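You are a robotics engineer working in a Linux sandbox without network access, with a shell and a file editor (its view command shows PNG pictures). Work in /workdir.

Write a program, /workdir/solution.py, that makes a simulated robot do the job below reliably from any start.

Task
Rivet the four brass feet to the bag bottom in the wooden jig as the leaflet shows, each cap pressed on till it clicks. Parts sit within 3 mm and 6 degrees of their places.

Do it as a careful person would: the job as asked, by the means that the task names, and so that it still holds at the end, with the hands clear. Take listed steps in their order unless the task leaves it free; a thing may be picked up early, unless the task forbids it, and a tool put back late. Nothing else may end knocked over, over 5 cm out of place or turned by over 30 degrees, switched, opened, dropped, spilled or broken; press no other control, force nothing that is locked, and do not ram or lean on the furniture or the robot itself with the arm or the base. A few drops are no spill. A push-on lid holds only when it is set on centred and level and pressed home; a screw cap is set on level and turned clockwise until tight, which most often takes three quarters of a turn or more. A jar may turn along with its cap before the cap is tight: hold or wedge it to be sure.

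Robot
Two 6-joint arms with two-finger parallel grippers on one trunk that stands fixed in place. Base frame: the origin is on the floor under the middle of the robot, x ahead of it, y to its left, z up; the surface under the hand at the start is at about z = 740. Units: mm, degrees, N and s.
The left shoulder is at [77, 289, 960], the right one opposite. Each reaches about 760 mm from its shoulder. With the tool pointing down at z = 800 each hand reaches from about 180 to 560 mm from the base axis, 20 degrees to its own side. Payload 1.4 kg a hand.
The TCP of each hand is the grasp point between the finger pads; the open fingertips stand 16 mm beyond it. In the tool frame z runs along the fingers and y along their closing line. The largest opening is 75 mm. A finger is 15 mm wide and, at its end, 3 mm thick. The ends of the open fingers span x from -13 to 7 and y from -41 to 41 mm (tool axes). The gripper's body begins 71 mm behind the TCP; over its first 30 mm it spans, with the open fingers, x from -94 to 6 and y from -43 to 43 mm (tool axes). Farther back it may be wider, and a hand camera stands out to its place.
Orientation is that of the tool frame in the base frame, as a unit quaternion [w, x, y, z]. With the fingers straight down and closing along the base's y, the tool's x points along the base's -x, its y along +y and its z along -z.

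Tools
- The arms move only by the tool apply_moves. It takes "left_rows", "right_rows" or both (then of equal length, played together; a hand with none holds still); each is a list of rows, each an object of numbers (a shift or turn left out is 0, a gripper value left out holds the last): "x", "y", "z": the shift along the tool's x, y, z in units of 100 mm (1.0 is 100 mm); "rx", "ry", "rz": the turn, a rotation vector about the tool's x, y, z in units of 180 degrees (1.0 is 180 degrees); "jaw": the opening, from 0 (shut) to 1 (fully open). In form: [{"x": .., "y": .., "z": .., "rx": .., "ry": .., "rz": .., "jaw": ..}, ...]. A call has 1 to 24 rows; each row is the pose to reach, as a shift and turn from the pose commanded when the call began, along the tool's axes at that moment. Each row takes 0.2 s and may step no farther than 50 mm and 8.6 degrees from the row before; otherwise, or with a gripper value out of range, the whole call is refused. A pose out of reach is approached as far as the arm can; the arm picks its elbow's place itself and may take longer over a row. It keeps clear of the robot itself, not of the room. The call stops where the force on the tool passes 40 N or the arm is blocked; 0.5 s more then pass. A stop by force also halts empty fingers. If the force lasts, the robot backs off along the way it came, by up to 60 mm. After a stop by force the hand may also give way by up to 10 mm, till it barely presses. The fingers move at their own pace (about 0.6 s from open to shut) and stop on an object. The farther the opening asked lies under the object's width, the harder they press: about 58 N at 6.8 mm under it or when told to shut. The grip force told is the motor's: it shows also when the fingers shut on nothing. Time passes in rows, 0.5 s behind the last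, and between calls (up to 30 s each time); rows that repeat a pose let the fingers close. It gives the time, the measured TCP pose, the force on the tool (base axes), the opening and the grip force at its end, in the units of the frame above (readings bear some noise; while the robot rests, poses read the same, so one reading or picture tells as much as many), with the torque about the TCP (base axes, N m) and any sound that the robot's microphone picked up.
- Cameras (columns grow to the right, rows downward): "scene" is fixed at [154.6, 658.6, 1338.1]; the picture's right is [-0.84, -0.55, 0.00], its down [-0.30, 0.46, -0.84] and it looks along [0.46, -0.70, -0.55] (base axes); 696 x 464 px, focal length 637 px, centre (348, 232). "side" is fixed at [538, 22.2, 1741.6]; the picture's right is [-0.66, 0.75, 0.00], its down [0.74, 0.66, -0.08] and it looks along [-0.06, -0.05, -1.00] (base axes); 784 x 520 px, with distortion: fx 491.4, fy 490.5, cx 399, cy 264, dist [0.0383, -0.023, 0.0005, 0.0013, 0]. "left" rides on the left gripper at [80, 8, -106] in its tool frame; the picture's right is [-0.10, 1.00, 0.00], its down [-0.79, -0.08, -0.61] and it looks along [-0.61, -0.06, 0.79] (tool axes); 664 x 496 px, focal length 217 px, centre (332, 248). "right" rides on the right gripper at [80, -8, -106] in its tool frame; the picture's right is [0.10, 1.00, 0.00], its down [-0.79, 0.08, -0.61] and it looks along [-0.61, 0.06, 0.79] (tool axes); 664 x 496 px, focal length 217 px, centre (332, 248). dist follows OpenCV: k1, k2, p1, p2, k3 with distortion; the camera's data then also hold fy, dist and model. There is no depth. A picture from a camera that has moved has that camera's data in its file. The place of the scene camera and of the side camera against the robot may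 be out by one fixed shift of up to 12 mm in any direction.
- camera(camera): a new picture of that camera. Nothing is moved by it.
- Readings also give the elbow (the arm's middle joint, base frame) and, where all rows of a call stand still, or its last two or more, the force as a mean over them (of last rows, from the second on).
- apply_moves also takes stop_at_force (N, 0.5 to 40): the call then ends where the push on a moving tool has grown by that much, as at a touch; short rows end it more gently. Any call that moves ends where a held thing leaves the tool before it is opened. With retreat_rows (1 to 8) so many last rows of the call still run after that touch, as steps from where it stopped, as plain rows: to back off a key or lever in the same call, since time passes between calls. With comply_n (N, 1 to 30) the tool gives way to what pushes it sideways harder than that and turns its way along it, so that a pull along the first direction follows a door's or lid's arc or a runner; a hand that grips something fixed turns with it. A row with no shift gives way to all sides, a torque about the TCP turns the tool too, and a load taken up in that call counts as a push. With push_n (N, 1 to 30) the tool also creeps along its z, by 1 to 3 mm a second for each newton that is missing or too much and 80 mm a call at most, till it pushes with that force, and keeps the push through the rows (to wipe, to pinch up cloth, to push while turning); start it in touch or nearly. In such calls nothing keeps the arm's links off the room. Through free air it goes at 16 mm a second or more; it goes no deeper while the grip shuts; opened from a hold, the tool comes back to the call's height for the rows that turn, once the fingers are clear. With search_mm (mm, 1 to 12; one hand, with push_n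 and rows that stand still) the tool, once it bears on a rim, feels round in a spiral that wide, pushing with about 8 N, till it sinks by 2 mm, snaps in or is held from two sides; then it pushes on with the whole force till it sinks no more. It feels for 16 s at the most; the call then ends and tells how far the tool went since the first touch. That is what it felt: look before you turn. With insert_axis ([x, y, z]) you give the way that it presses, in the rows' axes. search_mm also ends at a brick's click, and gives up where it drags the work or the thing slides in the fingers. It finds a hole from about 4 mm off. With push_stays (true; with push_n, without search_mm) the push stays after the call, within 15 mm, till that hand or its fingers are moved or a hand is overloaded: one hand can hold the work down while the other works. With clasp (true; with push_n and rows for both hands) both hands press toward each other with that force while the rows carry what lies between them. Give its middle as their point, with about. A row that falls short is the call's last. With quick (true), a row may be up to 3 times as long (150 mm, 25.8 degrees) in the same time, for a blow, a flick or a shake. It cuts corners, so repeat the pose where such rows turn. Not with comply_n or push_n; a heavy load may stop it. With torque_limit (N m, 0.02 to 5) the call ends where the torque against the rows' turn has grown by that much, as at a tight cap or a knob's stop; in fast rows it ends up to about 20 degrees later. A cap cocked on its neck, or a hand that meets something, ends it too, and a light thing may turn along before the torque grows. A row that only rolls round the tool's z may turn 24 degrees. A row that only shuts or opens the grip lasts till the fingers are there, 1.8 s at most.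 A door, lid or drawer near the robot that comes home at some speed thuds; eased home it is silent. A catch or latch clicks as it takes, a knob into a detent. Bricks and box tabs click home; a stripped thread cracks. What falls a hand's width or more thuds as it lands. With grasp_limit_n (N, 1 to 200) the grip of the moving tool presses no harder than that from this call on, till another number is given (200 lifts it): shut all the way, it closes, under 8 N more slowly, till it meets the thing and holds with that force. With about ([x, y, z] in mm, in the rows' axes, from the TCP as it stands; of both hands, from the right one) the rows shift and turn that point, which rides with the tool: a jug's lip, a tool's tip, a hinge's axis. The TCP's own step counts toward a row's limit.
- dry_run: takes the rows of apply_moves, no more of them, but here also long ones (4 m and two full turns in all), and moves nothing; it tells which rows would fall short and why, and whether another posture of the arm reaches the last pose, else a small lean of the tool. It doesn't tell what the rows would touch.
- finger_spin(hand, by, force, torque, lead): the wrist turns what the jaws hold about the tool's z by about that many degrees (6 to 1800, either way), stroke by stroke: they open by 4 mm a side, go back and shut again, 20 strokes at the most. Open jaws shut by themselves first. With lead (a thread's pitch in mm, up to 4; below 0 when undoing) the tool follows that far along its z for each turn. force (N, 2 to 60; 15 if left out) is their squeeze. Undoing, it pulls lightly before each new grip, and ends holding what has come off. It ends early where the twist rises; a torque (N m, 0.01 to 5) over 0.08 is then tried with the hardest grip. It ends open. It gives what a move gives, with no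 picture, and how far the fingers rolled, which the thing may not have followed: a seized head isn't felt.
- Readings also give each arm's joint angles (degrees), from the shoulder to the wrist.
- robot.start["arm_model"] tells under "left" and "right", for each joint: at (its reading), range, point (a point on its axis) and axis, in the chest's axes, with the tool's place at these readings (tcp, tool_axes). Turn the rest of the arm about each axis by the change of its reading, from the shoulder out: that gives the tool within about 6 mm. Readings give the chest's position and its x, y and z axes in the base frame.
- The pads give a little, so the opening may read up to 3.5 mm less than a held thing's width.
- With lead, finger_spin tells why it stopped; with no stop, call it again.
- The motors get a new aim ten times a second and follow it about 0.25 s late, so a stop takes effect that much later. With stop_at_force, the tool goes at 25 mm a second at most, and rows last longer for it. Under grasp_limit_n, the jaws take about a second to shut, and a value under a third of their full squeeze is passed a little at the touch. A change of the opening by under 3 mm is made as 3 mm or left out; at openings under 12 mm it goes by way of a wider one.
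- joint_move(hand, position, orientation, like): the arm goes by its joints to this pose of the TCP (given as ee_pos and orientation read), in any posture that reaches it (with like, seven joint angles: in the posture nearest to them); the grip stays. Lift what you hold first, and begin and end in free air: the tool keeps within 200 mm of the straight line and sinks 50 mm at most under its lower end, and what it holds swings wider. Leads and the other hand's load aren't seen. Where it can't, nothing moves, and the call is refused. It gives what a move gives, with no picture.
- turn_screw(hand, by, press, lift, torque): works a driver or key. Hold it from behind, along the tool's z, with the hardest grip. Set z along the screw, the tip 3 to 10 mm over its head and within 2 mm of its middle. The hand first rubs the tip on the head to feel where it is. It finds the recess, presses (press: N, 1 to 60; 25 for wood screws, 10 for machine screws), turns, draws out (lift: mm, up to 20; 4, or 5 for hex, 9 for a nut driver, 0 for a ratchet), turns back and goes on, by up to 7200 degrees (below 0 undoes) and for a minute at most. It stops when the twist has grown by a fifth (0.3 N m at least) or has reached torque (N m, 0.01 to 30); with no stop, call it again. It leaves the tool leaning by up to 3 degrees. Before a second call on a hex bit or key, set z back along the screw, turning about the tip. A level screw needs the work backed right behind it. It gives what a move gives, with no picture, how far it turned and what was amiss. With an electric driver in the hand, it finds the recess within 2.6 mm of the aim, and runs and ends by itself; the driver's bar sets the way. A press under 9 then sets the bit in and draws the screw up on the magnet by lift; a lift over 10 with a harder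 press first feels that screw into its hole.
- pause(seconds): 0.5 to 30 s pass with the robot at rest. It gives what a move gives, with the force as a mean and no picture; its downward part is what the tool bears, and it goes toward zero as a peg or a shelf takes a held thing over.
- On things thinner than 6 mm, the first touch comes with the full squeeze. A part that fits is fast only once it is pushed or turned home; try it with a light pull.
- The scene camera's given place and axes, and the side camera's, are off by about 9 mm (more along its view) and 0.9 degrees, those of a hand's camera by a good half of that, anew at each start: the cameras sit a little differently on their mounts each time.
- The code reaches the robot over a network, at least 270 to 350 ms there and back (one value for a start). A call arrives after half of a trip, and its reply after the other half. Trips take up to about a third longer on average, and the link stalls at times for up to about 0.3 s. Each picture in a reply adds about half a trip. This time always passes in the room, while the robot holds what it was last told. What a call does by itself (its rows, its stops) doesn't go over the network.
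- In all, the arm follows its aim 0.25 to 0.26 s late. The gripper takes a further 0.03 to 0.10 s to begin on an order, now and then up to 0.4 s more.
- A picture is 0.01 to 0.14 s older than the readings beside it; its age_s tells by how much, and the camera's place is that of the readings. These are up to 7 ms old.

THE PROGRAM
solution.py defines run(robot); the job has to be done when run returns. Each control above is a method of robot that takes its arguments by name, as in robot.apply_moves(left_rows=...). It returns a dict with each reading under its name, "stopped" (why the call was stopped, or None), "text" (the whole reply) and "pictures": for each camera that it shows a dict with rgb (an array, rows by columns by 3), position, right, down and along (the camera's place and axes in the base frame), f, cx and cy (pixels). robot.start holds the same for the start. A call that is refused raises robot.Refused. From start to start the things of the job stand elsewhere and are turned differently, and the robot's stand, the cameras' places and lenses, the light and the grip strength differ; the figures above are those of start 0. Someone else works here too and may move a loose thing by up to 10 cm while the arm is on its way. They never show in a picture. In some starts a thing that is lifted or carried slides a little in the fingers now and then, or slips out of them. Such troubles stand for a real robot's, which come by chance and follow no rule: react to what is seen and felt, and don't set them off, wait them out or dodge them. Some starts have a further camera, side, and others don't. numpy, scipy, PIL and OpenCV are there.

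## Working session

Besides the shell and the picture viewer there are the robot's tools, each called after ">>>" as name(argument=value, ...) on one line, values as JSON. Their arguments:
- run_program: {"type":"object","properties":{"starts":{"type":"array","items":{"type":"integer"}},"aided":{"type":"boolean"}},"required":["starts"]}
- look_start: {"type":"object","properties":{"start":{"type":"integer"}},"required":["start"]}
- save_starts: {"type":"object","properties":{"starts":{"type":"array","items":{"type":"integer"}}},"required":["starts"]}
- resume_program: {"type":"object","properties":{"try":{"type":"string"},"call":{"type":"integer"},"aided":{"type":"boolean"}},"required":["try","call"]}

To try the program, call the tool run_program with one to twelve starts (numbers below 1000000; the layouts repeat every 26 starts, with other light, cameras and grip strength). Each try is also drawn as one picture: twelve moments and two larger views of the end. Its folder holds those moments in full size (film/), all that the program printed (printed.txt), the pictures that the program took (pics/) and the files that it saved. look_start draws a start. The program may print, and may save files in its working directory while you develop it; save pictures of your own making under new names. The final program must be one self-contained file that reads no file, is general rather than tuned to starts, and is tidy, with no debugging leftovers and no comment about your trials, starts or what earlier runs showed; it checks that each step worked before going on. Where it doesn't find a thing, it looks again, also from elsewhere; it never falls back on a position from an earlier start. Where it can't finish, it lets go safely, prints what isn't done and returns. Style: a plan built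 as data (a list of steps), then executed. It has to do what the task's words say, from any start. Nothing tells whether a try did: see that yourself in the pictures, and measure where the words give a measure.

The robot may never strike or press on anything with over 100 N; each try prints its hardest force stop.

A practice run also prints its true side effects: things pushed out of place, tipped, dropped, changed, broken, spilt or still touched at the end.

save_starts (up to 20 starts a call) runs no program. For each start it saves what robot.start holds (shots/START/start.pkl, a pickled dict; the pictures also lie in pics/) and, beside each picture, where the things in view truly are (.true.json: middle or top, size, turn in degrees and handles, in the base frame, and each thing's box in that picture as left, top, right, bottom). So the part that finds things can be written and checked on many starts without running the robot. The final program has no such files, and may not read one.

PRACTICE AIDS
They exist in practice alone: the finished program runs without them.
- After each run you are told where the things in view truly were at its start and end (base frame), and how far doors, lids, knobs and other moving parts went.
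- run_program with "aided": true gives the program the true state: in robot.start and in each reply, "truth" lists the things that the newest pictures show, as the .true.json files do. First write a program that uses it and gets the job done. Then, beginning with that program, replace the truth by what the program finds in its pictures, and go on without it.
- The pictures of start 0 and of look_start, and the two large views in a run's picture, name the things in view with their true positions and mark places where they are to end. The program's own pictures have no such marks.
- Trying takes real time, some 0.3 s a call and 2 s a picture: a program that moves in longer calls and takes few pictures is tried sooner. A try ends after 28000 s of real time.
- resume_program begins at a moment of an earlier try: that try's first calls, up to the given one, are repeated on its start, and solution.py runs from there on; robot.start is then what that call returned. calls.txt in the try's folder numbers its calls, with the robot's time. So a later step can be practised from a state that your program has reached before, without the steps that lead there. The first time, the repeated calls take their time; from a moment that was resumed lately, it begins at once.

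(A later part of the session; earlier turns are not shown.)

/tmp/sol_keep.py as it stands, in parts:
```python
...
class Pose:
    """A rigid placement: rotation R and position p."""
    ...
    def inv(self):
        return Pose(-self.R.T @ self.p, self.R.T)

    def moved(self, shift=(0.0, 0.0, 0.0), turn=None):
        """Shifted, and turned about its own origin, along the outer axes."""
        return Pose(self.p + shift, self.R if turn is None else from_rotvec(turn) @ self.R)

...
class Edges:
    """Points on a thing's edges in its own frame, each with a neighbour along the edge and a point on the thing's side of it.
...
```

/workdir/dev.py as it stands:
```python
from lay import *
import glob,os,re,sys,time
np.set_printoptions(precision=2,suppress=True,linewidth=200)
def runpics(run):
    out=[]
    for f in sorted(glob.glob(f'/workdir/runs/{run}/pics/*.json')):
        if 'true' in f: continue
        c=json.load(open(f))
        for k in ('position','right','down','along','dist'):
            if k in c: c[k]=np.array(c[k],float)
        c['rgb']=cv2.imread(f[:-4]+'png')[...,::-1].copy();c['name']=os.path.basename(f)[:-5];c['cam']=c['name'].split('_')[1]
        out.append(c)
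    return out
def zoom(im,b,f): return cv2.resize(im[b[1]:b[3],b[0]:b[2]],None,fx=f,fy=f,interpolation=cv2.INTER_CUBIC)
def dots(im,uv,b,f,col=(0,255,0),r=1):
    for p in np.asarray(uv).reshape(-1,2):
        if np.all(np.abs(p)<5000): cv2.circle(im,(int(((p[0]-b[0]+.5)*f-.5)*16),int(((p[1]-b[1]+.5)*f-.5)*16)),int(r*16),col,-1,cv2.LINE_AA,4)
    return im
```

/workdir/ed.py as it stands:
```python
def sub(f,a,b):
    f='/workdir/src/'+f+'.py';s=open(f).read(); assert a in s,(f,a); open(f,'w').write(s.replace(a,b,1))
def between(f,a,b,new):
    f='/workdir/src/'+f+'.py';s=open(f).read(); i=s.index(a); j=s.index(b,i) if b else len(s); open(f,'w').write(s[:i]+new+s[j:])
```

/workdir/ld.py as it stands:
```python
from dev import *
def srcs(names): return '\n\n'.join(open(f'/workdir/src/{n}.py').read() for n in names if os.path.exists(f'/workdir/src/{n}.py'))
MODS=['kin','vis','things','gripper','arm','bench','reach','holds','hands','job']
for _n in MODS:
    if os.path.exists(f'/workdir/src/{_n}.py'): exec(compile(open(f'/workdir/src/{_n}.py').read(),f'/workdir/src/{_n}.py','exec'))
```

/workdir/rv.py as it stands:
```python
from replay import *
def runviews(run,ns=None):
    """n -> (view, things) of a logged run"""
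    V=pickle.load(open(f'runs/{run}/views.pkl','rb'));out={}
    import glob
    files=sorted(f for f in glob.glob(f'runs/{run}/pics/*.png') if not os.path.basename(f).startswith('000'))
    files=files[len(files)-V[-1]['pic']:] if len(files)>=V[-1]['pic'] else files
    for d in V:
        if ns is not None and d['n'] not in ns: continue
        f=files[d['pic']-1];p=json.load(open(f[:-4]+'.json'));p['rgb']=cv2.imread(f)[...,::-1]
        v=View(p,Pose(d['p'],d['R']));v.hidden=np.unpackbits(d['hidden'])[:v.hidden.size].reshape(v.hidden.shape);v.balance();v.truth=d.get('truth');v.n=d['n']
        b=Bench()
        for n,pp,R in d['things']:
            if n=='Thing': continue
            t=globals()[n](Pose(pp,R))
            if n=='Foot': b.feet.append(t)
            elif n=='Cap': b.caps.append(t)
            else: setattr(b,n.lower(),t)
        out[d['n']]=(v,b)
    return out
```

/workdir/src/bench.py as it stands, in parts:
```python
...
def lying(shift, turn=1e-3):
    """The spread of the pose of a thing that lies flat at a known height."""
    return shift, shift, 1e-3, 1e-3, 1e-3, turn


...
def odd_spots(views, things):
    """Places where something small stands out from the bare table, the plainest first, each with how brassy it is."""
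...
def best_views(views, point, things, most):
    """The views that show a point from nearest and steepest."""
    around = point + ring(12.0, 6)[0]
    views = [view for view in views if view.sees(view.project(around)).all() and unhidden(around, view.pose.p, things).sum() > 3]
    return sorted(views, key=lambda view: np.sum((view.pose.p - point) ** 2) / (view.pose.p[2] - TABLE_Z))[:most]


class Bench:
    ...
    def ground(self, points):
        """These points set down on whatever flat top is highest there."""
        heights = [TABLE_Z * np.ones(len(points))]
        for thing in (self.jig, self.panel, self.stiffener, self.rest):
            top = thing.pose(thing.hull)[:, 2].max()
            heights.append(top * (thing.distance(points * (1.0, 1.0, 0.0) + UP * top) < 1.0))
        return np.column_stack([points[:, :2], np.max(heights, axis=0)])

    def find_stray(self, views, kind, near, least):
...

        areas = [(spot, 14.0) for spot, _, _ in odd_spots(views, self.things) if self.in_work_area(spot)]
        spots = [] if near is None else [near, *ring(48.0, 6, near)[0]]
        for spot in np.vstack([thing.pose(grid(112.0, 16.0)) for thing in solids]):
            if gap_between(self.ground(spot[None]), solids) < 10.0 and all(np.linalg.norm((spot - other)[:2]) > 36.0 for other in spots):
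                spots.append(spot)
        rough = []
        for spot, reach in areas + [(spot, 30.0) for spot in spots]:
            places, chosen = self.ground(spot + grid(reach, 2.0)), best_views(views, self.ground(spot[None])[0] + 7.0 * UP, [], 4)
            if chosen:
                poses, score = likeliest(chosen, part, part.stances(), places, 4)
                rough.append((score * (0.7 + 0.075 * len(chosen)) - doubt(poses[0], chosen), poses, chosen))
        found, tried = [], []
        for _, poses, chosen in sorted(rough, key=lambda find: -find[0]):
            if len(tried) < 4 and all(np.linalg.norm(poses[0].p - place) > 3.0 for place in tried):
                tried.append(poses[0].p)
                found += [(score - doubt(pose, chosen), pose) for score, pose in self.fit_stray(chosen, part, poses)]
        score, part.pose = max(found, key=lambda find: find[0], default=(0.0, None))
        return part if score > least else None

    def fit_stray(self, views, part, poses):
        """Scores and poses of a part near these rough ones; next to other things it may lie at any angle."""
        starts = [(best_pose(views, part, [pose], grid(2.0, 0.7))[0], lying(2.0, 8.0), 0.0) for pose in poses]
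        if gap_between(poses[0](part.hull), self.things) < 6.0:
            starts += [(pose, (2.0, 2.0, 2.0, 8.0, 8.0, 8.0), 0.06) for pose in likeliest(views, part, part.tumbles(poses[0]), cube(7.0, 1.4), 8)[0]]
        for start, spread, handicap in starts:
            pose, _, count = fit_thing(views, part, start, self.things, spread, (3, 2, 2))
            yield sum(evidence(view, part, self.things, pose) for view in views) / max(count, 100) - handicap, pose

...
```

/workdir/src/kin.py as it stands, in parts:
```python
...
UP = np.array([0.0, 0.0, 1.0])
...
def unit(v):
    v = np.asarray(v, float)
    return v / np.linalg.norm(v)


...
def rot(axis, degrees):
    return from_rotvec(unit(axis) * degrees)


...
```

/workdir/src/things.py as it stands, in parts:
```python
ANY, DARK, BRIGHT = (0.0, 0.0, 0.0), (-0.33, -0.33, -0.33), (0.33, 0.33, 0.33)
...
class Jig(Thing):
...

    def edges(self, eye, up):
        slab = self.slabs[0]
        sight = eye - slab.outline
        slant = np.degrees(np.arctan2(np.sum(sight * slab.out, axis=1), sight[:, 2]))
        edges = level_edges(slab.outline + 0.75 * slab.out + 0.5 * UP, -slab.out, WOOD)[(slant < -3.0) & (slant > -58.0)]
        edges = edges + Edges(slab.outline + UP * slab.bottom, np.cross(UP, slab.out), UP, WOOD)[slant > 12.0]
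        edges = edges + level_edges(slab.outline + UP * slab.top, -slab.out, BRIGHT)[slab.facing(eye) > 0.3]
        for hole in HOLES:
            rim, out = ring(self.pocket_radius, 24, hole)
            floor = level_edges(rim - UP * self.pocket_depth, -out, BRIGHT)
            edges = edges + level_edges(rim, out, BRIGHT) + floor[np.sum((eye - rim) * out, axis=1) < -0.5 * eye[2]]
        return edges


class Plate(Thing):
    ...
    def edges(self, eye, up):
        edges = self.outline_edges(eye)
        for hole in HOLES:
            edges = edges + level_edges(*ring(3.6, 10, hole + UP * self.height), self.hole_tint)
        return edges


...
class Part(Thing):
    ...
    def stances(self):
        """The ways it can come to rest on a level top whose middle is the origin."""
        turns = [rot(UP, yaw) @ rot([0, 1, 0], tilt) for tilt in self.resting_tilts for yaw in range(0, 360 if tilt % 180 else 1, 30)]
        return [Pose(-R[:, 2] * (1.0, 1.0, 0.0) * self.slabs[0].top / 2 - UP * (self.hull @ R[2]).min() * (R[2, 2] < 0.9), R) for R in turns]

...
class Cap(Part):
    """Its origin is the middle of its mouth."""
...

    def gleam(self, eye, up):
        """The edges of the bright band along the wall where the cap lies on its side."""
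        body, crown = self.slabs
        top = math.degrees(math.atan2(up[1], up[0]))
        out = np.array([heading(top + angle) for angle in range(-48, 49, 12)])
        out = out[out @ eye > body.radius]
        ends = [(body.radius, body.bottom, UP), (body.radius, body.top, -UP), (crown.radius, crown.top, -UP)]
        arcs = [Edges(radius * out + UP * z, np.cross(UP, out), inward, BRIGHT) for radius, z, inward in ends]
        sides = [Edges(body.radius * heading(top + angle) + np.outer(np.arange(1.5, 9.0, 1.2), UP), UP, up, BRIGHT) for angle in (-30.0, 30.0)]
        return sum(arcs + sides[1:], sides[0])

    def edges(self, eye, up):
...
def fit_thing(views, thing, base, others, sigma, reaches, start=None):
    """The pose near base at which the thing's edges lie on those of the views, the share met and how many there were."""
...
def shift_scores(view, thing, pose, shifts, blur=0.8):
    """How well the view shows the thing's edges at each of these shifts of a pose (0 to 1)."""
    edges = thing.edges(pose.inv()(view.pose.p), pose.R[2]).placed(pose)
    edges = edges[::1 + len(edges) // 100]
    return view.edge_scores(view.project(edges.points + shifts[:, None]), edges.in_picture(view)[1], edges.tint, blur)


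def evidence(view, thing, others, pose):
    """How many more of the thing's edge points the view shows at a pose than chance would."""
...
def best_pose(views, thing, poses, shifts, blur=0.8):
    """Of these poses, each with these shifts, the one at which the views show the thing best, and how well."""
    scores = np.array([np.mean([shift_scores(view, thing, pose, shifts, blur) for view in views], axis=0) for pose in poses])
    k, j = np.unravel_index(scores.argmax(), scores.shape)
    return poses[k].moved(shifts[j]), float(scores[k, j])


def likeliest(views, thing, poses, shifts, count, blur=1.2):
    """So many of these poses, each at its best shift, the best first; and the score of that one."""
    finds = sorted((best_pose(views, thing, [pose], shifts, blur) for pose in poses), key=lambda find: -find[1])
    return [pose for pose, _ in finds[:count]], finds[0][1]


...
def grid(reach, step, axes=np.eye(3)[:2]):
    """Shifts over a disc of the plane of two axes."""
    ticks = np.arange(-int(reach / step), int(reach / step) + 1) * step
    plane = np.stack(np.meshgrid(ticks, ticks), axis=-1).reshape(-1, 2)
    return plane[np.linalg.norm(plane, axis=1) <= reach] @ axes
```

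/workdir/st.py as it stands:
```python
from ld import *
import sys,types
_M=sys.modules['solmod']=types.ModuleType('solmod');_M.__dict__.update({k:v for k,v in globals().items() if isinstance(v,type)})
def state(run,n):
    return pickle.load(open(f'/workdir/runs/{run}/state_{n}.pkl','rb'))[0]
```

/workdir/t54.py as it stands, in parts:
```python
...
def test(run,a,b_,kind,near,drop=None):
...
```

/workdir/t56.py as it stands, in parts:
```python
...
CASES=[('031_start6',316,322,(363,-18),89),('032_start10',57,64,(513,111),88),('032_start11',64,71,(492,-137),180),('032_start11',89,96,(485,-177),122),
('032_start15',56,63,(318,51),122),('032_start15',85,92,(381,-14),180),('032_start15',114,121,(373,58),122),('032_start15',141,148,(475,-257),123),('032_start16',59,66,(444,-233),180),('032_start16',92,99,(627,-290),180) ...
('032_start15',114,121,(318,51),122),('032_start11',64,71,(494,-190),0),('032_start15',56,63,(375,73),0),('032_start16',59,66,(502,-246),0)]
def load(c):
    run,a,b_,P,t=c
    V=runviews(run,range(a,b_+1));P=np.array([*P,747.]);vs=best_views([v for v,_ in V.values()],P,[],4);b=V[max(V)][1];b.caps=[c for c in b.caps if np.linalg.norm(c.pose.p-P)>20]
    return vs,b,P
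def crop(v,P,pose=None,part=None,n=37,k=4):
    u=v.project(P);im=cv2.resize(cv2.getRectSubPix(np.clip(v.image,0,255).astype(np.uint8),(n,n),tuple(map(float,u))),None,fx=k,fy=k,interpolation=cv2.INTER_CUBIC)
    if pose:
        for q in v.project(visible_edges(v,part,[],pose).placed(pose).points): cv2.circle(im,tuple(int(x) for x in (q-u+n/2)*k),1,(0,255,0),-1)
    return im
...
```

View /workdir/v/m.png

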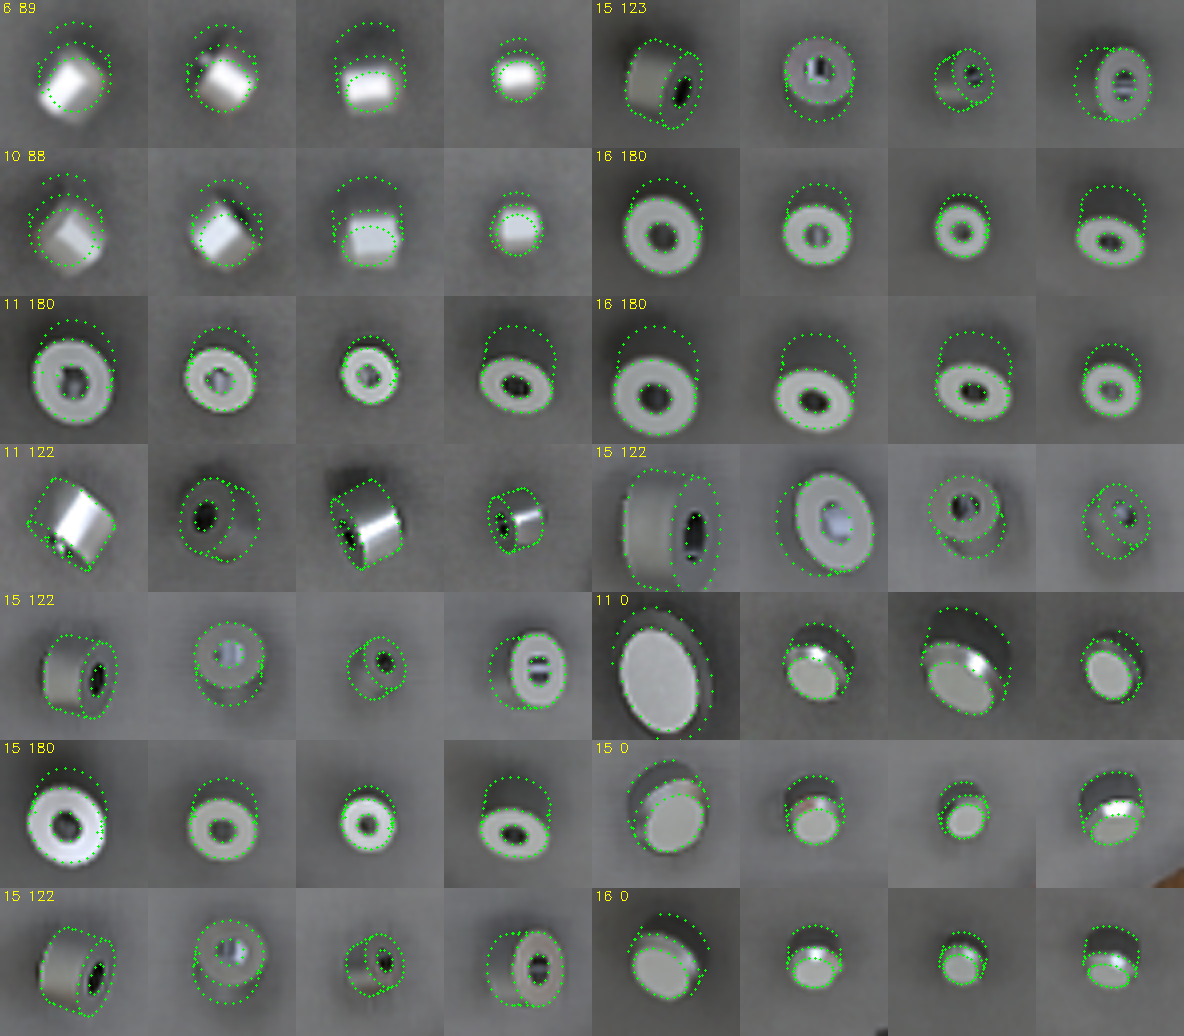

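```bash
cd /workdir; export OMP_NUM_THREADS=1; cat > t58.py <<'E'
from t56 import *
rows=[]
for c in CASES[:2]:
    vs,b,P=load(c);part=Cap(Pose());places=b.ground(P+grid(10,2.0));res=[]
    for s in part.stances()[1:13]:
        r,sc=best_pose(vs,part,[s],places,1.2);r=best_pose(vs,part,[r],grid(2,.7))[0];pose,sh,n=fit_thing(vs,part,r,b.things,lying(2.,8.),(3,2,2))
        res.append((sum(evidence(v,part,b.things,pose) for v in vs)/max(n,100),sc,sh,n,pose,round(math.degrees(math.atan2(pose.R[1,2],pose.R[0,2])))))
    res.sort(key=lambda r:-r[0])
    for r in res[:4]: print(np.round(r[:4],2),r[5],r[4].p.round(1))
    for pose in (None,res[0][4]): rows.append(np.hstack([crop(v,P,pose,part,31,8) for v in vs]))
    print([unit(res[0][4].inv()(v.pose.p)).round(2) for v in vs])
cv2.imwrite('v/m.png',np.vstack(rows)[...,::-1])
E
sed -i 's/,1,(0,255,0),-1)/,1+k\/\/6,(0,255,0),-1)/' t56.py; python t58.py
```

```text
[  0.19   0.31   0.45 164.  ] -33 [357.8 -13.7 747.9]
[  0.18   0.46   0.38 164.  ] -65 [358.8 -12.1 747.9]
[  0.15   0.35   0.57 161.  ] 36 [356.9 -20.1 747.9]
[  0.13   0.31   0.55 161.  ] 52 [358.3 -21.  747.9]
[array([-0.9 ,  0.38, -0.21]), array([-0.89, -0.25, -0.37]), array([-0.7 ,  0.17, -0.69]), array([-0.93,  0.08, -0.35])]
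[  0.24   0.41   0.57 161.  ] -117 [514.7 116.2 747.9]
[  0.16   0.24   0.48 161.  ] 62 [510.2 107.4 747.9]
[  0.14   0.31   0.43 164.  ] -28 [508.4 113.4 747.9]
[  0.13   0.26   0.42 161.  ] -97 [512.6 117.1 747.9]
[array([-0.9 , -0.27,  0.34]), array([-0.89, -0.33, -0.31]), array([-0.69, -0.72,  0.05]), array([-0.93, -0.36,  0.02])]
```

View /workdir/v/m.png

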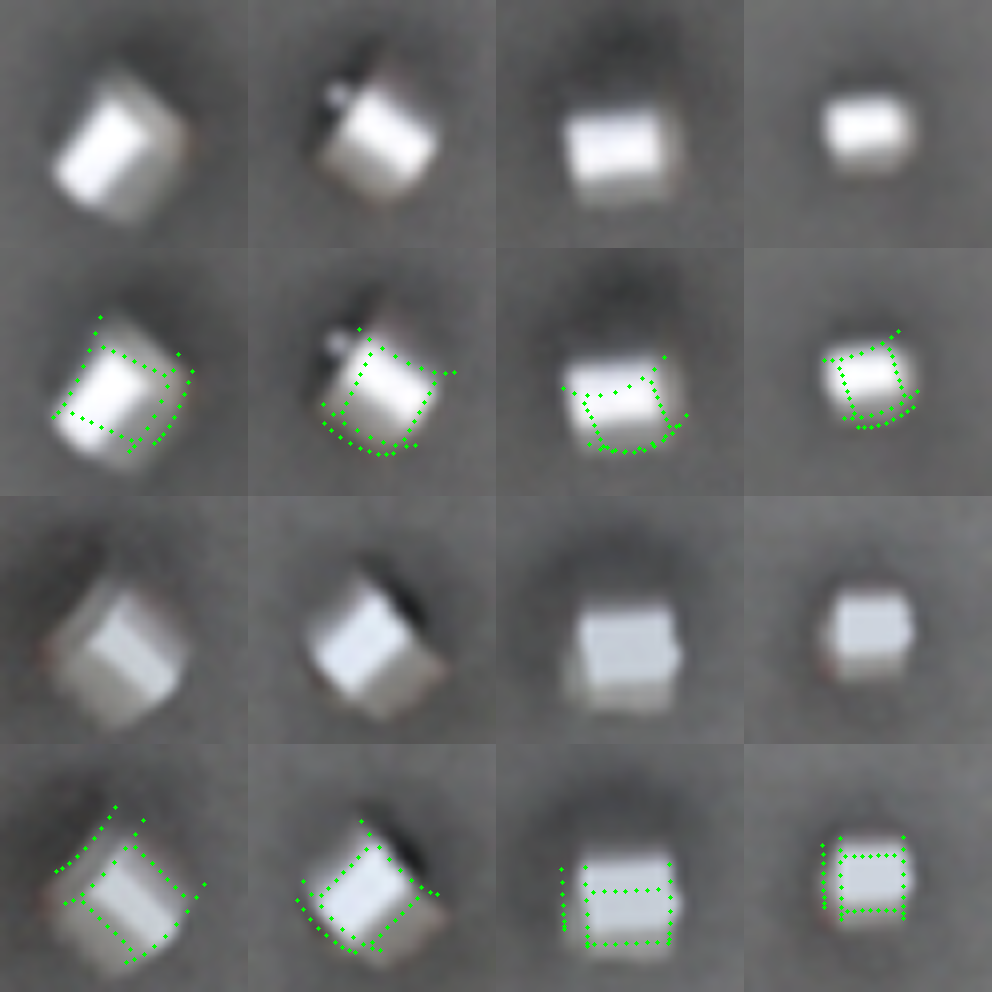

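```bash
cd /workdir; export OMP_NUM_THREADS=1; python - <<'E'
from ed import *
between('things','    def gleam(self','    def edges(self, eye, up):\n        if abs','''    def gleam(self, eye, up):
        """The edges of the band in which the wall mirrors the ceiling when the cap lies on its side."""
        body, crown = self.slabs
        middle = unit(unit(up * (1.0, 1.0, 0.0)) + unit(eye * (1.0, 1.0, 0.0)))
        out = np.array([rot(UP, angle) @ middle for angle in np.linspace(-HW, HW, 9)])
        ends = [(body.radius, Z0, UP), (body.radius, Z1, -UP), (crown.radius, crown.top, -UP)]
        arcs = [Edges(radius * out + UP * z, np.cross(UP, out), inward, BRIGHT) for radius, z, inward in ends]
        sides = [Edges(body.radius * side + np.outer(np.arange(1.0, 9.1, 1.0), UP), UP, middle - side, BRIGHT) for side in out[[0, -1]]]
        return sum(arcs + sides[1:], sides[0])

''')
E
cat > t59.py <<'E'
from t56 import *
import ld
L=[load(c) for c in CASES[:2]+CASES[-3:]]
for HW,Z0,Z1 in [(35,0,9.5),(42,0,9.5),(50,0,9.5),(58,0,9.5),(42,-.5,10),(50,-.5,10)]:
  Cap.gleam.__globals__.update(HW=HW,Z0=Z0,Z1=Z1);print(HW,Z0,Z1)
  for vs,b,P in L:
    part=Cap(Pose());places=b.ground(P+grid(10,2.0));res=[]
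    for s in part.stances()[1:13]:
        r,sc=best_pose(vs,part,[s],places,1.2);r=best_pose(vs,part,[r],grid(2,.7))[0];pose,sh,n=fit_thing(vs,part,r,b.things,lying(2.,8.),(3,2,2))
        res.append((sum(evidence(v,part,b.things,pose) for v in vs)/max(n,100),sc,sh,n,pose,round(math.degrees(math.atan2(pose.R[1,2],pose.R[0,2])))))
    res.sort(key=lambda r:-r[0])
    print('   ',' | '.join(f'e{r[0]:.2f} r{r[1]:.2f} s{r[2]:.2f} az{r[5]}' for r in res[:4]))
E
python t59.py
```

```text
35 0 9.5
    e0.49 r0.58 s0.83 az48 | e0.47 r0.68 s0.78 az37 | e0.40 r0.67 s0.72 az-140 | e0.40 r0.61 s0.65 az-124
    e0.55 r0.55 s0.69 az-117 | e0.40 r0.41 s0.52 az-93 | e0.36 r0.43 s0.57 az65 | e0.30 r0.41 s0.52 az89
    e0.33 r0.43 s0.61 az-61 | e0.28 r0.42 s0.52 az26 | e0.28 r0.35 s0.55 az-2 | e0.27 r0.36 s0.58 az-35
    e0.34 r0.44 s0.72 az-59 | e0.33 r0.46 s0.71 az-30 | e0.29 r0.42 s0.67 az27 | e0.26 r0.36 s0.69 az0
    e0.34 r0.47 s0.68 az-30 | e0.32 r0.42 s0.66 az-1 | e0.31 r0.49 s0.64 az29 | e0.25 r0.55 s0.49 az-151
42 0 9.5
    e0.41 r0.64 s0.75 az38 | e0.41 r0.67 s0.52 az-60 | e0.40 r0.53 s0.77 az50 | e0.38 r0.55 s0.52 az-29
    e0.53 r0.57 s0.80 az-118 | e0.34 r0.39 s0.56 az-94 | e0.30 r0.30 s0.52 az-2 | e0.30 r0.49 s0.40 az-28
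    e0.36 r0.45 s0.68 az0 | e0.35 r0.44 s0.61 az-59 | e0.35 r0.39 s0.63 az-31 | e0.29 r0.44 s0.59 az28
    e0.38 r0.48 s0.80 az-30 | e0.36 r0.46 s0.74 az-59 | e0.33 r0.44 s0.65 az26 | e0.29 r0.39 s0.78 az-4
    e0.39 r0.51 s0.73 az27 | e0.39 r0.45 s0.78 az-1 | e0.36 r0.47 s0.70 az-27 | e0.35 r0.55 s0.62 az57
50 0 9.5
    e0.42 r0.65 s0.52 az-62 | e0.38 r0.58 s0.56 az-28 | e0.36 r0.46 s0.59 az50 | e0.31 r0.56 s0.59 az37
    e0.48 r0.56 s0.74 az-118 | e0.40 r0.38 s0.63 az61 | e0.34 r0.44 s0.57 az-25 | e0.31 r0.27 s0.53 az-3
    e0.36 r0.46 s0.62 az2 | e0.31 r0.39 s0.57 az-28 | e0.30 r0.45 s0.59 az26 | e0.28 r0.42 s0.54 az-57
    e0.35 r0.43 s0.68 az29 | e0.35 r0.43 s0.74 az-32 | e0.31 r0.42 s0.71 az-1 | e0.31 r0.46 s0.66 az-59
    e0.41 r0.53 s0.80 az30 | e0.40 r0.46 s0.77 az-1 | e0.37 r0.49 s0.75 az-61 | e0.37 r0.55 s0.71 az57
58 0 9.5
    e0.36 r0.53 s0.48 az-31 | e0.35 r0.59 s0.46 az-64 | e0.25 r0.42 s0.57 az51 | e0.24 r0.49 s0.56 az40
    e0.43 r0.54 s0.69 az-118 | e0.36 r0.35 s0.57 az62 | e0.34 r0.39 s0.52 az-29 | e0.27 r0.35 s0.46 az-58
    e0.32 r0.36 s0.60 az-32 | e0.28 r0.37 s0.58 az-1 | e0.28 r0.39 s0.59 az-58 | e0.26 r0.42 s0.59 az-91
    e0.32 r0.38 s0.73 az-29 | e0.32 r0.38 s0.68 az2 | e0.30 r0.41 s0.65 az27 | e0.19 r0.51 s0.53 az-150
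    e0.38 r0.52 s0.72 az33 | e0.38 r0.44 s0.74 az-1 | e0.35 r0.48 s0.68 az-62 | e0.34 r0.54 s0.67 az57
42 -0.5 10
    e0.46 r0.67 s0.76 az37 | e0.45 r0.58 s0.78 az51 | e0.41 r0.66 s0.56 az-58 | e0.40 r0.66 s0.71 az-139
    e0.57 r0.56 s0.81 az-118 | e0.37 r0.40 s0.59 az-96 | e0.34 r0.33 s0.57 az34 | e0.32 r0.49 s0.54 az-27
    e0.41 r0.45 s0.66 az1 | e0.38 r0.43 s0.64 az-59 | e0.35 r0.40 s0.68 az-31 | e0.30 r0.45 s0.58 az29
    e0.40 r0.49 s0.81 az-31 | e0.39 r0.48 s0.73 az-59 | e0.33 r0.44 s0.73 az24 | e0.29 r0.39 s0.77 az-5
    e0.41 r0.53 s0.71 az27 | e0.39 r0.52 s0.61 az-60 | e0.39 r0.46 s0.77 az0 | e0.38 r0.48 s0.69 az-27
50 -0.5 10
    e0.41 r0.50 s0.60 az51 | e0.40 r0.65 s0.51 az-62 | e0.39 r0.60 s0.59 az39 | e0.38 r0.58 s0.56 az-29
    e0.54 r0.57 s0.75 az-119 | e0.47 r0.40 s0.63 az60 | e0.35 r0.46 s0.59 az-25 | e0.32 r0.26 s0.53 az-3
    e0.40 r0.46 s0.58 az1 | e0.31 r0.41 s0.57 az-28 | e0.30 r0.41 s0.56 az-56 | e0.29 r0.45 s0.58 az28
    e0.37 r0.43 s0.69 az29 | e0.37 r0.44 s0.76 az-31 | e0.33 r0.49 s0.68 az-60 | e0.30 r0.41 s0.66 az-1
    e0.42 r0.54 s0.79 az30 | e0.42 r0.47 s0.76 az2 | e0.39 r0.51 s0.74 az-60 | e0.37 r0.50 s0.70 az87
```

```bash
cd /workdir; export OMP_NUM_THREADS=1; python - <<'E'
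from ed import *
sub('things','np.linspace(-HW, HW, 9)','range(-36, 37, 9)')
sub('things','[(body.radius, Z0, UP), (body.radius, Z1, -UP),','[(body.radius, 0.0, UP), (body.radius, body.top + 0.2, -UP),')
sub('bench','''            pose, _, count = fit_thing(views, part, start, self.things, spread, (3, 2, 2))
            yield sum(evidence(view, part, self.things, pose) for view in views) / max(count, 100) - handicap, pose''','''            pose, share, count = fit_thing(views, part, start, self.things, spread, (3, 2, 2))
            plainness = sum(evidence(view, part, self.things, pose) for view in views) + (share - 0.4) * count
            yield 0.5 * plainness / max(count, 100) - handicap, pose''')
sub('bench','part.stances(), places, 4)','part.stances(), places, 6)')
E
cat > t60.py <<'E'
from t56 import *
from t54 import test
for c in CASES[int(sys.argv[1]):10:2]:
    print(c[3],c[4],end=' ');test(c[0],c[1],c[2],Cap,(c[3][0]+20,c[3][1]-15,760),c[3])
E
(python t60.py 0; python t54.py 0) > /tmp/a0 2>&1 & (python t60.py 1;python t54.py 1) > /tmp/a1 2>&1; wait; cat /tmp/a0 /tmp/a1
```

```text
(363, -18) 89 031_start6 316 4 -> ([359.0, -22.0, 748.0], 90) 20s [([359, -22, 748], 90.0, 0.46, 1.0), ([359, -22, 748], 90.0, 0.46, 1.0), ([366, -14, 748], 90.0, 0.36, 1.0), ([356, -19, 748], 90.0, 0.25, 1.0)]
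(492, -137) 180 032_start11 64 4 -> ([492.0, -137.0, 752.0], 180) 26s [([492, -137, 752], 180.0, 0.5, 1.0), ([316, -59, 740], 0.0, 0.33, 1.0), ([787, -171, 752], 122.0, 0.06, 1.0), ([822, -172, 752], 122.0, 0.07, 1.0)]
(318, 51) 122 032_start15 56 4 -> ([320.0, 57.0, 752.0], 122) 27s [([320, 57, 752], 122.0, 0.4, 1.0), ([320, 57, 752], 122.0, 0.39, 1.0), ([554, 27, 753], 145.0, 0.31, 0.33), ([319, 57, 752], 122.0, 0.39, 1.0)]
(373, 58) 122 032_start15 114 4 -> ([382.0, -13.0, 752.0], 180) 29s [([382, -13, 752], 180.0, 0.54, 1.0), ([374, 63, 752], 122.0, 0.36, 1.0), ([320, 56, 752], 122.0, 0.36, 1.0), ([374, 63, 752], 122.0, 0.36, 1.0)]
(444, -233) 180 032_start16 59 4 -> ([445.0, -232.0, 752.0], 180) 27s [([445, -232, 752], 180.0, 0.51, 1.0), ([758, -235, 752], 122.0, 0.22, 1.0), ([445, -232, 752], 180.0, 0.52, 1.0), ([489, -164, 754], 113.0, 0.12, 0.56)]
030_start5 300 4 -> None 20s [([810, -189, 752], 122.0, 0.04, 1.0), ([708, -184, 752], 122.0, 0.11, 1.0), ([804, -167, 752], 122.0, 0.0, 0.67), ([431, 26, 778], 73.0, 0.11, 0.56)]
030_start8 438 4 -> ([434.0, -138.0, 773.0], 0) 21s [([434, -138, 773], 0.0, 0.48, 1.0), ([749, -281, 752], 122.0, 0.05, 1.0), ([693, -264, 740], 0.0, 0.02, 1.0), ([760, -275, 752], 180.0, -0.05, 1.0)]
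030_start9 338 5 -> ([447.0, 101.0, 771.0], 0) 28s [([447, 101, 771], 0.0, 0.55, 1.0), ([674, 480, 752], 122.0, 0.06, 1.0), ([667, 471, 752], 122.0, 0.09, 1.0), ([538, 242, 752], 122.0, 0.15, 0.25)]
020_start12 56 2 -> ([552.0, -218.0, 755.0], 34) 11s [([552, -218, 755], 34.0, 0.23, 1.0), ([659, -113, 764], 53.0, -0.03, 0.0), ([552, -35, 749], 90.0, 0.02, 0.0), ([522, -245, 750], 18.0, -0.12, 0.31)]
021_start3 99 4 -> ([610.0, 274.0, 740.0], 0) 19s [([610, 274, 740], 0.0, 0.59, 1.0), ([427, 51, 761], 35.0, -0.18, 1.0), ([573, 124, 749], 90.0, -0.03, 1.0), ([436, 99, 750], 16.0, -0.14, 0.5)]
029_start5 59 4 -> ([464.0, -127.0, 755.0], 35) 26s [([464, -127, 755], 35.0, 0.37, 1.0), ([470, -148, 765], 90.0, -0.21, 0.0), ([432, -151, 754], 75.0, -0.19, 0.25), ([419, 28, 756], 0.0, -0.22, 0.0)]
(513, 111) 88 032_start10 57 4 -> ([516.0, 115.0, 748.0], 90) 24s [([516, 115, 748], 90.0, 0.44, 1.0), ([514, 117, 748], 90.0, 0.35, 1.0), ([509, 108, 748], 90.0, 0.27, 1.0), ([463, 354, 748], 90.0, 0.04, 0.75)]
(485, -177) 122 032_start11 89 4 -> ([492.0, -137.0, 752.0], 180) 28s [([492, -137, 752], 180.0, 0.51, 1.0), ([492, -137, 752], 180.0, 0.51, 1.0), ([316, -58, 740], 0.0, 0.33, 1.0), ([660, 89, 770], 122.0, 0.05, 1.0)]
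(381, -14) 180 032_start15 85 4 -> ([382.0, -13.0, 752.0], 180) 26s [([382, -13, 752], 180.0, 0.53, 1.0), ([320, 50, 740], 0.0, 0.27, 1.0), ([380, -15, 740], 0.0, 0.25, 1.0), ([645, 186, 752], 122.0, 0.06, 1.0)]
(475, -257) 123 032_start15 141 4 -> ([382.0, -13.0, 752.0], 180) 22s [([382, -13, 752], 180.0, 0.57, 1.0), ([376, 41, 752], 122.0, 0.25, 1.0), ([325, 33, 752], 122.0, 0.17, 1.0), ([766, -123, 752], 122.0, 0.08, 1.0)]
(627, -290) 180 032_start16 92 4 -> None 31s [([604, -163, 752], 122.0, 0.12, 0.67), ([760, -233, 752], 122.0, 0.09, 1.0), ([682, -150, 752], 124.0, 0.08, 1.0), ([666, 27, 752], 122.0, 0.07, 1.0)]
030_start6 283 4 -> ([446.0, -92.0, 783.0], 180) 23s [([446, -92, 783], 180.0, 0.51, 1.0), ([789, -214, 752], 122.0, 0.1, 1.0), ([793, -214, 752], 122.0, 0.12, 1.0), ([787, -31, 752], 122.0, -0.05, 0.62)]
030_start8 366 5 -> ([407.0, -203.0, 740.0], 0) 23s [([407, -203, 740], 0.0, 0.46, 1.0), ([774, -104, 752], 122.0, -0.05, 0.5), ([796, -292, 752], 122.0, 0.05, 1.0), ([588, -91, 752], 122.0, 0.25, 0.67)]
020_start3 128 4 -> ([487.0, 133.0, 749.0], 90) 21s [([487, 133, 749], 90.0, 0.46, 0.75), ([487, 133, 749], 90.0, 0.47, 0.78), ([566, 128, 740], 0.0, 0.0, 1.0), ([449, -114, 749], 90.0, 0.14, 0.75)]
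020_start12 93 5 -> ([550.0, -205.0, 765.0], 90) 26s [([550, -205, 765], 90.0, 0.37, 1.0), ([550, -205, 765], 90.0, 0.31, 1.0), ([511, -242, 757], 90.0, -0.14, 0.34), ([514, -53, 753], 35.0, -0.15, 0.28)]
029_start6 199 4 -> ([561.0, 109.0, 745.0], 53) 22s [([561, 109, 745], 53.0, 0.41, 1.0), ([436, -33, 753], 36.0, -0.26, 0.96), ([423, 42, 765], 90.0, -0.29, 0.97), ([461, -32, 765], 73.0, -0.27, 0.88)]
```

```bash
cd /workdir; export OMP_NUM_THREADS=1; cat > t61.py <<'E'
from t56 import *
c=CASES[9];V=runviews(c[0],range(c[1],c[2]+1));views=[v for v,_ in V.values()];b=V[max(V)][1]
print([c.pose.p for c in b.caps]);part=Cap(Pose())
print([(s.round(),round(o)) for s,_,o in odd_spots(views,b.things)][:8])
P=np.array([627,-290,747.]);vs=best_views(views,P,[],4)
r,sc=best_pose(vs,part,[part.stances()[-1]],b.ground(P+grid(25,2.)),1.2);print(r.p,sc,[shift_scores(v,part,r,np.zeros((1,3)),1.2) for v in vs])
for v in vs:
    r1,sc=best_pose([v],part,[part.stances()[-1]],b.ground(P+grid(25,1.)),1.2);print(r1.p,sc,v.pose.p)
E
python t61.py; sed -n 129,168p runs/032_start16/log.txt | cut -c1-150 | tail -14
```

```text
[array([535.02,  45.08, 740.  ])]
[(array([ 524., -326.,  747.]), 32), (array([ 632., -290.,  747.]), 30), (array([ 752., -232.,  747.]), 29), (array([ 596., -170.,  747.]), 26), (array([ 750., -140.,  747.]), 24), (array([ 740., -114.,  747.]), 22), (array([740., -90., 747.]), 20), (array([ 680., -158.,  747.]), 19)]
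[ 631.  -288.   752.1] 0.23152500864976475 [array([0.73]), array([0.66]), array([0.68]), array([0.75])]
[ 631.  -288.   752.1] 0.5526562162219325 [ 545.09 -375.01  907.09]
[ 627.  -315.   752.1] 0.0 [ 479.77 -277.49  899.09]
[ 627.  -315.   752.1] 0.0 [ 527.75 -165.38  892.98]
[ 632.  -288.   752.1] 0.4163600649187859 [ 464.72 -280.06  981.51]
  look #89 anchored
    fit cap [ 643.1 -269.5  741.8] d[ 0.09  0.15 -6.52 10.89 -6.3   0.01] share 0.82 n45
    load at [ 643.1 -269.5  741.8] tilt 82.6 grip [ 6.67 -0.03 26.21]
   cam [-0.09  0.4   0.23  0.07 -0.   -0.  ] share 1.00 n80
 look #93 anchored
   cam [0. 0. 0. 0. 0. 0.] share 0.00 n0
 look #95 
   cam [-0.29  0.56  0.32 -0.05  0.12  0.1 ] share 0.91 n281
 look #97 anchored
   cam [0. 0. 0. 0. 0. 0.] share 0.00 n0
 look #99 
 TIPPED [ 642.5 -269.7  747.4] [-0.47 -0.81  0.34] 99
 TRUTH [('tom panel', [574.0, -32.0, 755.0], -87.0, 0), ('stiffener', [661.0, -28.0, 756.0], -87.0, 0), (' bag foot', [500.0, 135.0, 754.0], 20.0, 0),
 no hold [535.02  45.08 740.  ]
```

```bash
cd /workdir; export OMP_NUM_THREADS=1; python - <<'E'
from ed import *
sub('bench','''            places, chosen = self.ground(spot + grid(reach, 2.0)), best_views(views, self.ground(spot[None])[0] + 7.0 * UP, [], 4)
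            if chosen:
                poses, score = likeliest(chosen, part, part.stances(), places, 6)
''','''            middle = self.ground(spot[None])[0]
            chosen = best_views(views, middle + 7.0 * UP, [], 4)
            if chosen:
                stances = [stance.moved(middle) for stance in part.stances()]
                poses, score = likeliest(chosen, part, stances, self.ground(spot + grid(reach, 2.0)) - middle, 6)
''')
E
(python t60.py 0; python t54.py 0) > /tmp/a0 2>&1 & (python t60.py 1;python t54.py 1) > /tmp/a1 2>&1; wait; cat /tmp/a0 /tmp/a1
```

```text
(363, -18) 89 031_start6 316 4 -> ([359.0, -22.0, 748.0], 90) 21s [([359, -22, 748], 90.0, 0.46, 1.0), ([360, -22, 748], 90.0, 0.46, 1.0), ([687, 204, 740], 0.0, 0.16, 1.0), ([690, 157, 752], 122.0, 0.1, 1.0)]
(492, -137) 180 032_start11 64 4 -> ([492.0, -137.0, 752.0], 180) 30s [([492, -137, 752], 180.0, 0.5, 1.0), ([492, -137, 752], 180.0, 0.5, 1.0), ([316, -59, 740], 0.0, 0.33, 1.0), ([618, -32, 744], 47.0, 0.19, 1.0)]
(318, 51) 122 032_start15 56 4 -> ([320.0, 57.0, 752.0], 122) 30s [([320, 57, 752], 122.0, 0.4, 1.0), ([545, 55, 746], 33.0, 0.29, 0.5), ([552, 27, 754], 145.0, 0.29, 0.33), ([630, 116, 749], 38.0, 0.15, 0.5)]
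(373, 58) 122 032_start15 114 4 -> ([382.0, -13.0, 752.0], 180) 30s [([382, -13, 752], 180.0, 0.54, 1.0), ([374, 63, 752], 122.0, 0.36, 1.0), ([320, 56, 752], 122.0, 0.36, 1.0), ([548, 25, 744], 50.0, 0.29, 1.0)]
(444, -233) 180 032_start16 59 4 -> ([445.0, -232.0, 752.0], 180) 27s [([445, -232, 752], 180.0, 0.51, 1.0), ([445, -232, 752], 180.0, 0.52, 1.0), ([751, -234, 752], 122.0, 0.21, 1.0), ([563, -5, 744], 46.0, 0.24, 1.0)]
030_start5 300 4 -> None 17s [([709, -35, 752], 122.0, 0.13, 1.0), ([701, 88, 740], 0.0, 0.12, 1.0), ([702, -177, 752], 122.0, 0.11, 1.0), ([702, 79, 752], 122.0, 0.1, 1.0)]
030_start8 438 4 -> ([434.0, -138.0, 773.0], 0) 24s [([434, -138, 773], 0.0, 0.48, 1.0), ([643, -8, 742], 46.0, 0.3, 0.47), ([706, -3, 752], 122.0, 0.07, 1.0), ([681, -258, 752], 122.0, 0.16, 1.0)]
030_start9 338 5 -> ([447.0, 101.0, 771.0], 0) 31s [([447, 101, 771], 0.0, 0.51, 1.0), ([599, 178, 748], 134.0, 0.33, 0.72), ([652, 468, 748], 90.0, 0.17, 1.0), ([600, 198, 747], 133.0, 0.39, 0.75)]
020_start12 56 2 -> ([553.0, -218.0, 754.0], 34) 10s [([553, -218, 754], 34.0, 0.22, 1.0), ([598, -59, 766], 90.0, -0.01, 0.0), ([489, -64, 765], 90.0, 0.02, 0.0), ([565, -241, 753], 36.0, -0.1, 0.5)]
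021_start3 99 4 -> ([610.0, 274.0, 740.0], 0) 17s [([610, 274, 740], 0.0, 0.59, 1.0), ([567, 128, 740], 0.0, 0.0, 1.0), ([441, -112, 749], 90.0, 0.02, 0.25), ([412, 63, 765], 90.0, -0.18, 0.62)]
029_start5 59 4 -> ([464.0, -126.0, 755.0], 35) 22s [([464, -126, 755], 35.0, 0.36, 1.0), ([427, 273, 749], 90.0, 0.01, 0.12), ([600, 52, 749], 90.0, 0.08, 0.0), ([558, 117, 743], 54.0, 0.08, 0.0)]
(513, 111) 88 032_start10 57 4 -> ([516.0, 115.0, 748.0], 90) 26s [([516, 115, 748], 90.0, 0.44, 1.0), ([509, 108, 748], 90.0, 0.27, 1.0), ([456, 344, 748], 90.0, 0.17, 1.0), ([816, 363, 752], 122.0, 0.07, 1.0)]
(485, -177) 122 032_start11 89 4 -> ([492.0, -137.0, 752.0], 180) 26s [([492, -137, 752], 180.0, 0.51, 1.0), ([492, -137, 752], 180.0, 0.51, 1.0), ([316, -58, 740], 0.0, 0.33, 1.0), ([487, -181, 752], 122.0, 0.32, 1.0)]
(381, -14) 180 032_start15 85 4 -> ([382.0, -13.0, 752.0], 180) 22s [([382, -13, 752], 180.0, 0.53, 1.0), ([382, -13, 752], 180.0, 0.53, 1.0), ([382, -13, 752], 180.0, 0.53, 1.0), ([320, 56, 752], 122.0, 0.32, 1.0)]
(475, -257) 123 032_start15 141 4 -> ([382.0, -13.0, 752.0], 180) 23s [([382, -13, 752], 180.0, 0.57, 1.0), ([320, 56, 752], 122.0, 0.24, 1.0), ([368, 60, 748], 90.0, 0.25, 1.0), ([541, 54, 748], 38.0, 0.27, 0.5)]
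(627, -290) 180 032_start16 92 4 -> ([630.0, -289.0, 752.0], 180) 22s [([630, -289, 752], 180.0, 0.47, 1.0), ([630, -289, 752], 180.0, 0.47, 1.0), ([525, -325, 740], 0.0, 0.3, 1.0), ([755, 69, 752], 122.0, 0.19, 1.0)]
030_start6 283 4 -> ([446.0, -92.0, 783.0], 180) 28s [([446, -92, 783], 180.0, 0.51, 1.0), ([446, -92, 783], 180.0, 0.51, 1.0), ([446, -92, 783], 180.0, 0.48, 1.0), ([717, -199, 740], 0.0, 0.13, 1.0)]
030_start8 366 5 -> ([407.0, -203.0, 740.0], 0) 18s [([407, -203, 740], 0.0, 0.46, 1.0), ([763, -248, 748], 90.0, 0.12, 0.79), ([707, 60, 752], 122.0, 0.12, 1.0), ([682, -259, 752], 122.0, 0.21, 1.0)]
020_start3 128 4 -> ([487.0, 133.0, 749.0], 90) 17s [([487, 133, 749], 90.0, 0.47, 0.75), ([487, 133, 749], 90.0, 0.47, 0.78), ([446, -112, 749], 90.0, 0.04, 0.67), ([475, -59, 765], 90.0, 0.01, 1.0)]
020_start12 93 5 -> ([550.0, -205.0, 765.0], 90) 20s [([550, -205, 765], 90.0, 0.37, 1.0), ([555, -196, 754], 40.0, 0.01, 1.0), ([658, 184, 749], 90.0, 0.03, 0.25), ([497, 187, 740], 0.0, 0.02, 0.12)]
029_start6 199 4 -> ([548.0, 112.0, 749.0], 90) 20s [([548, 112, 749], 90.0, 0.44, 0.88), ([450, 14, 765], 90.0, -0.27, 0.94), ([420, 1, 765], 90.0, -0.26, 0.21), ([423, 42, 765], 90.0, -0.29, 0.97)]
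```

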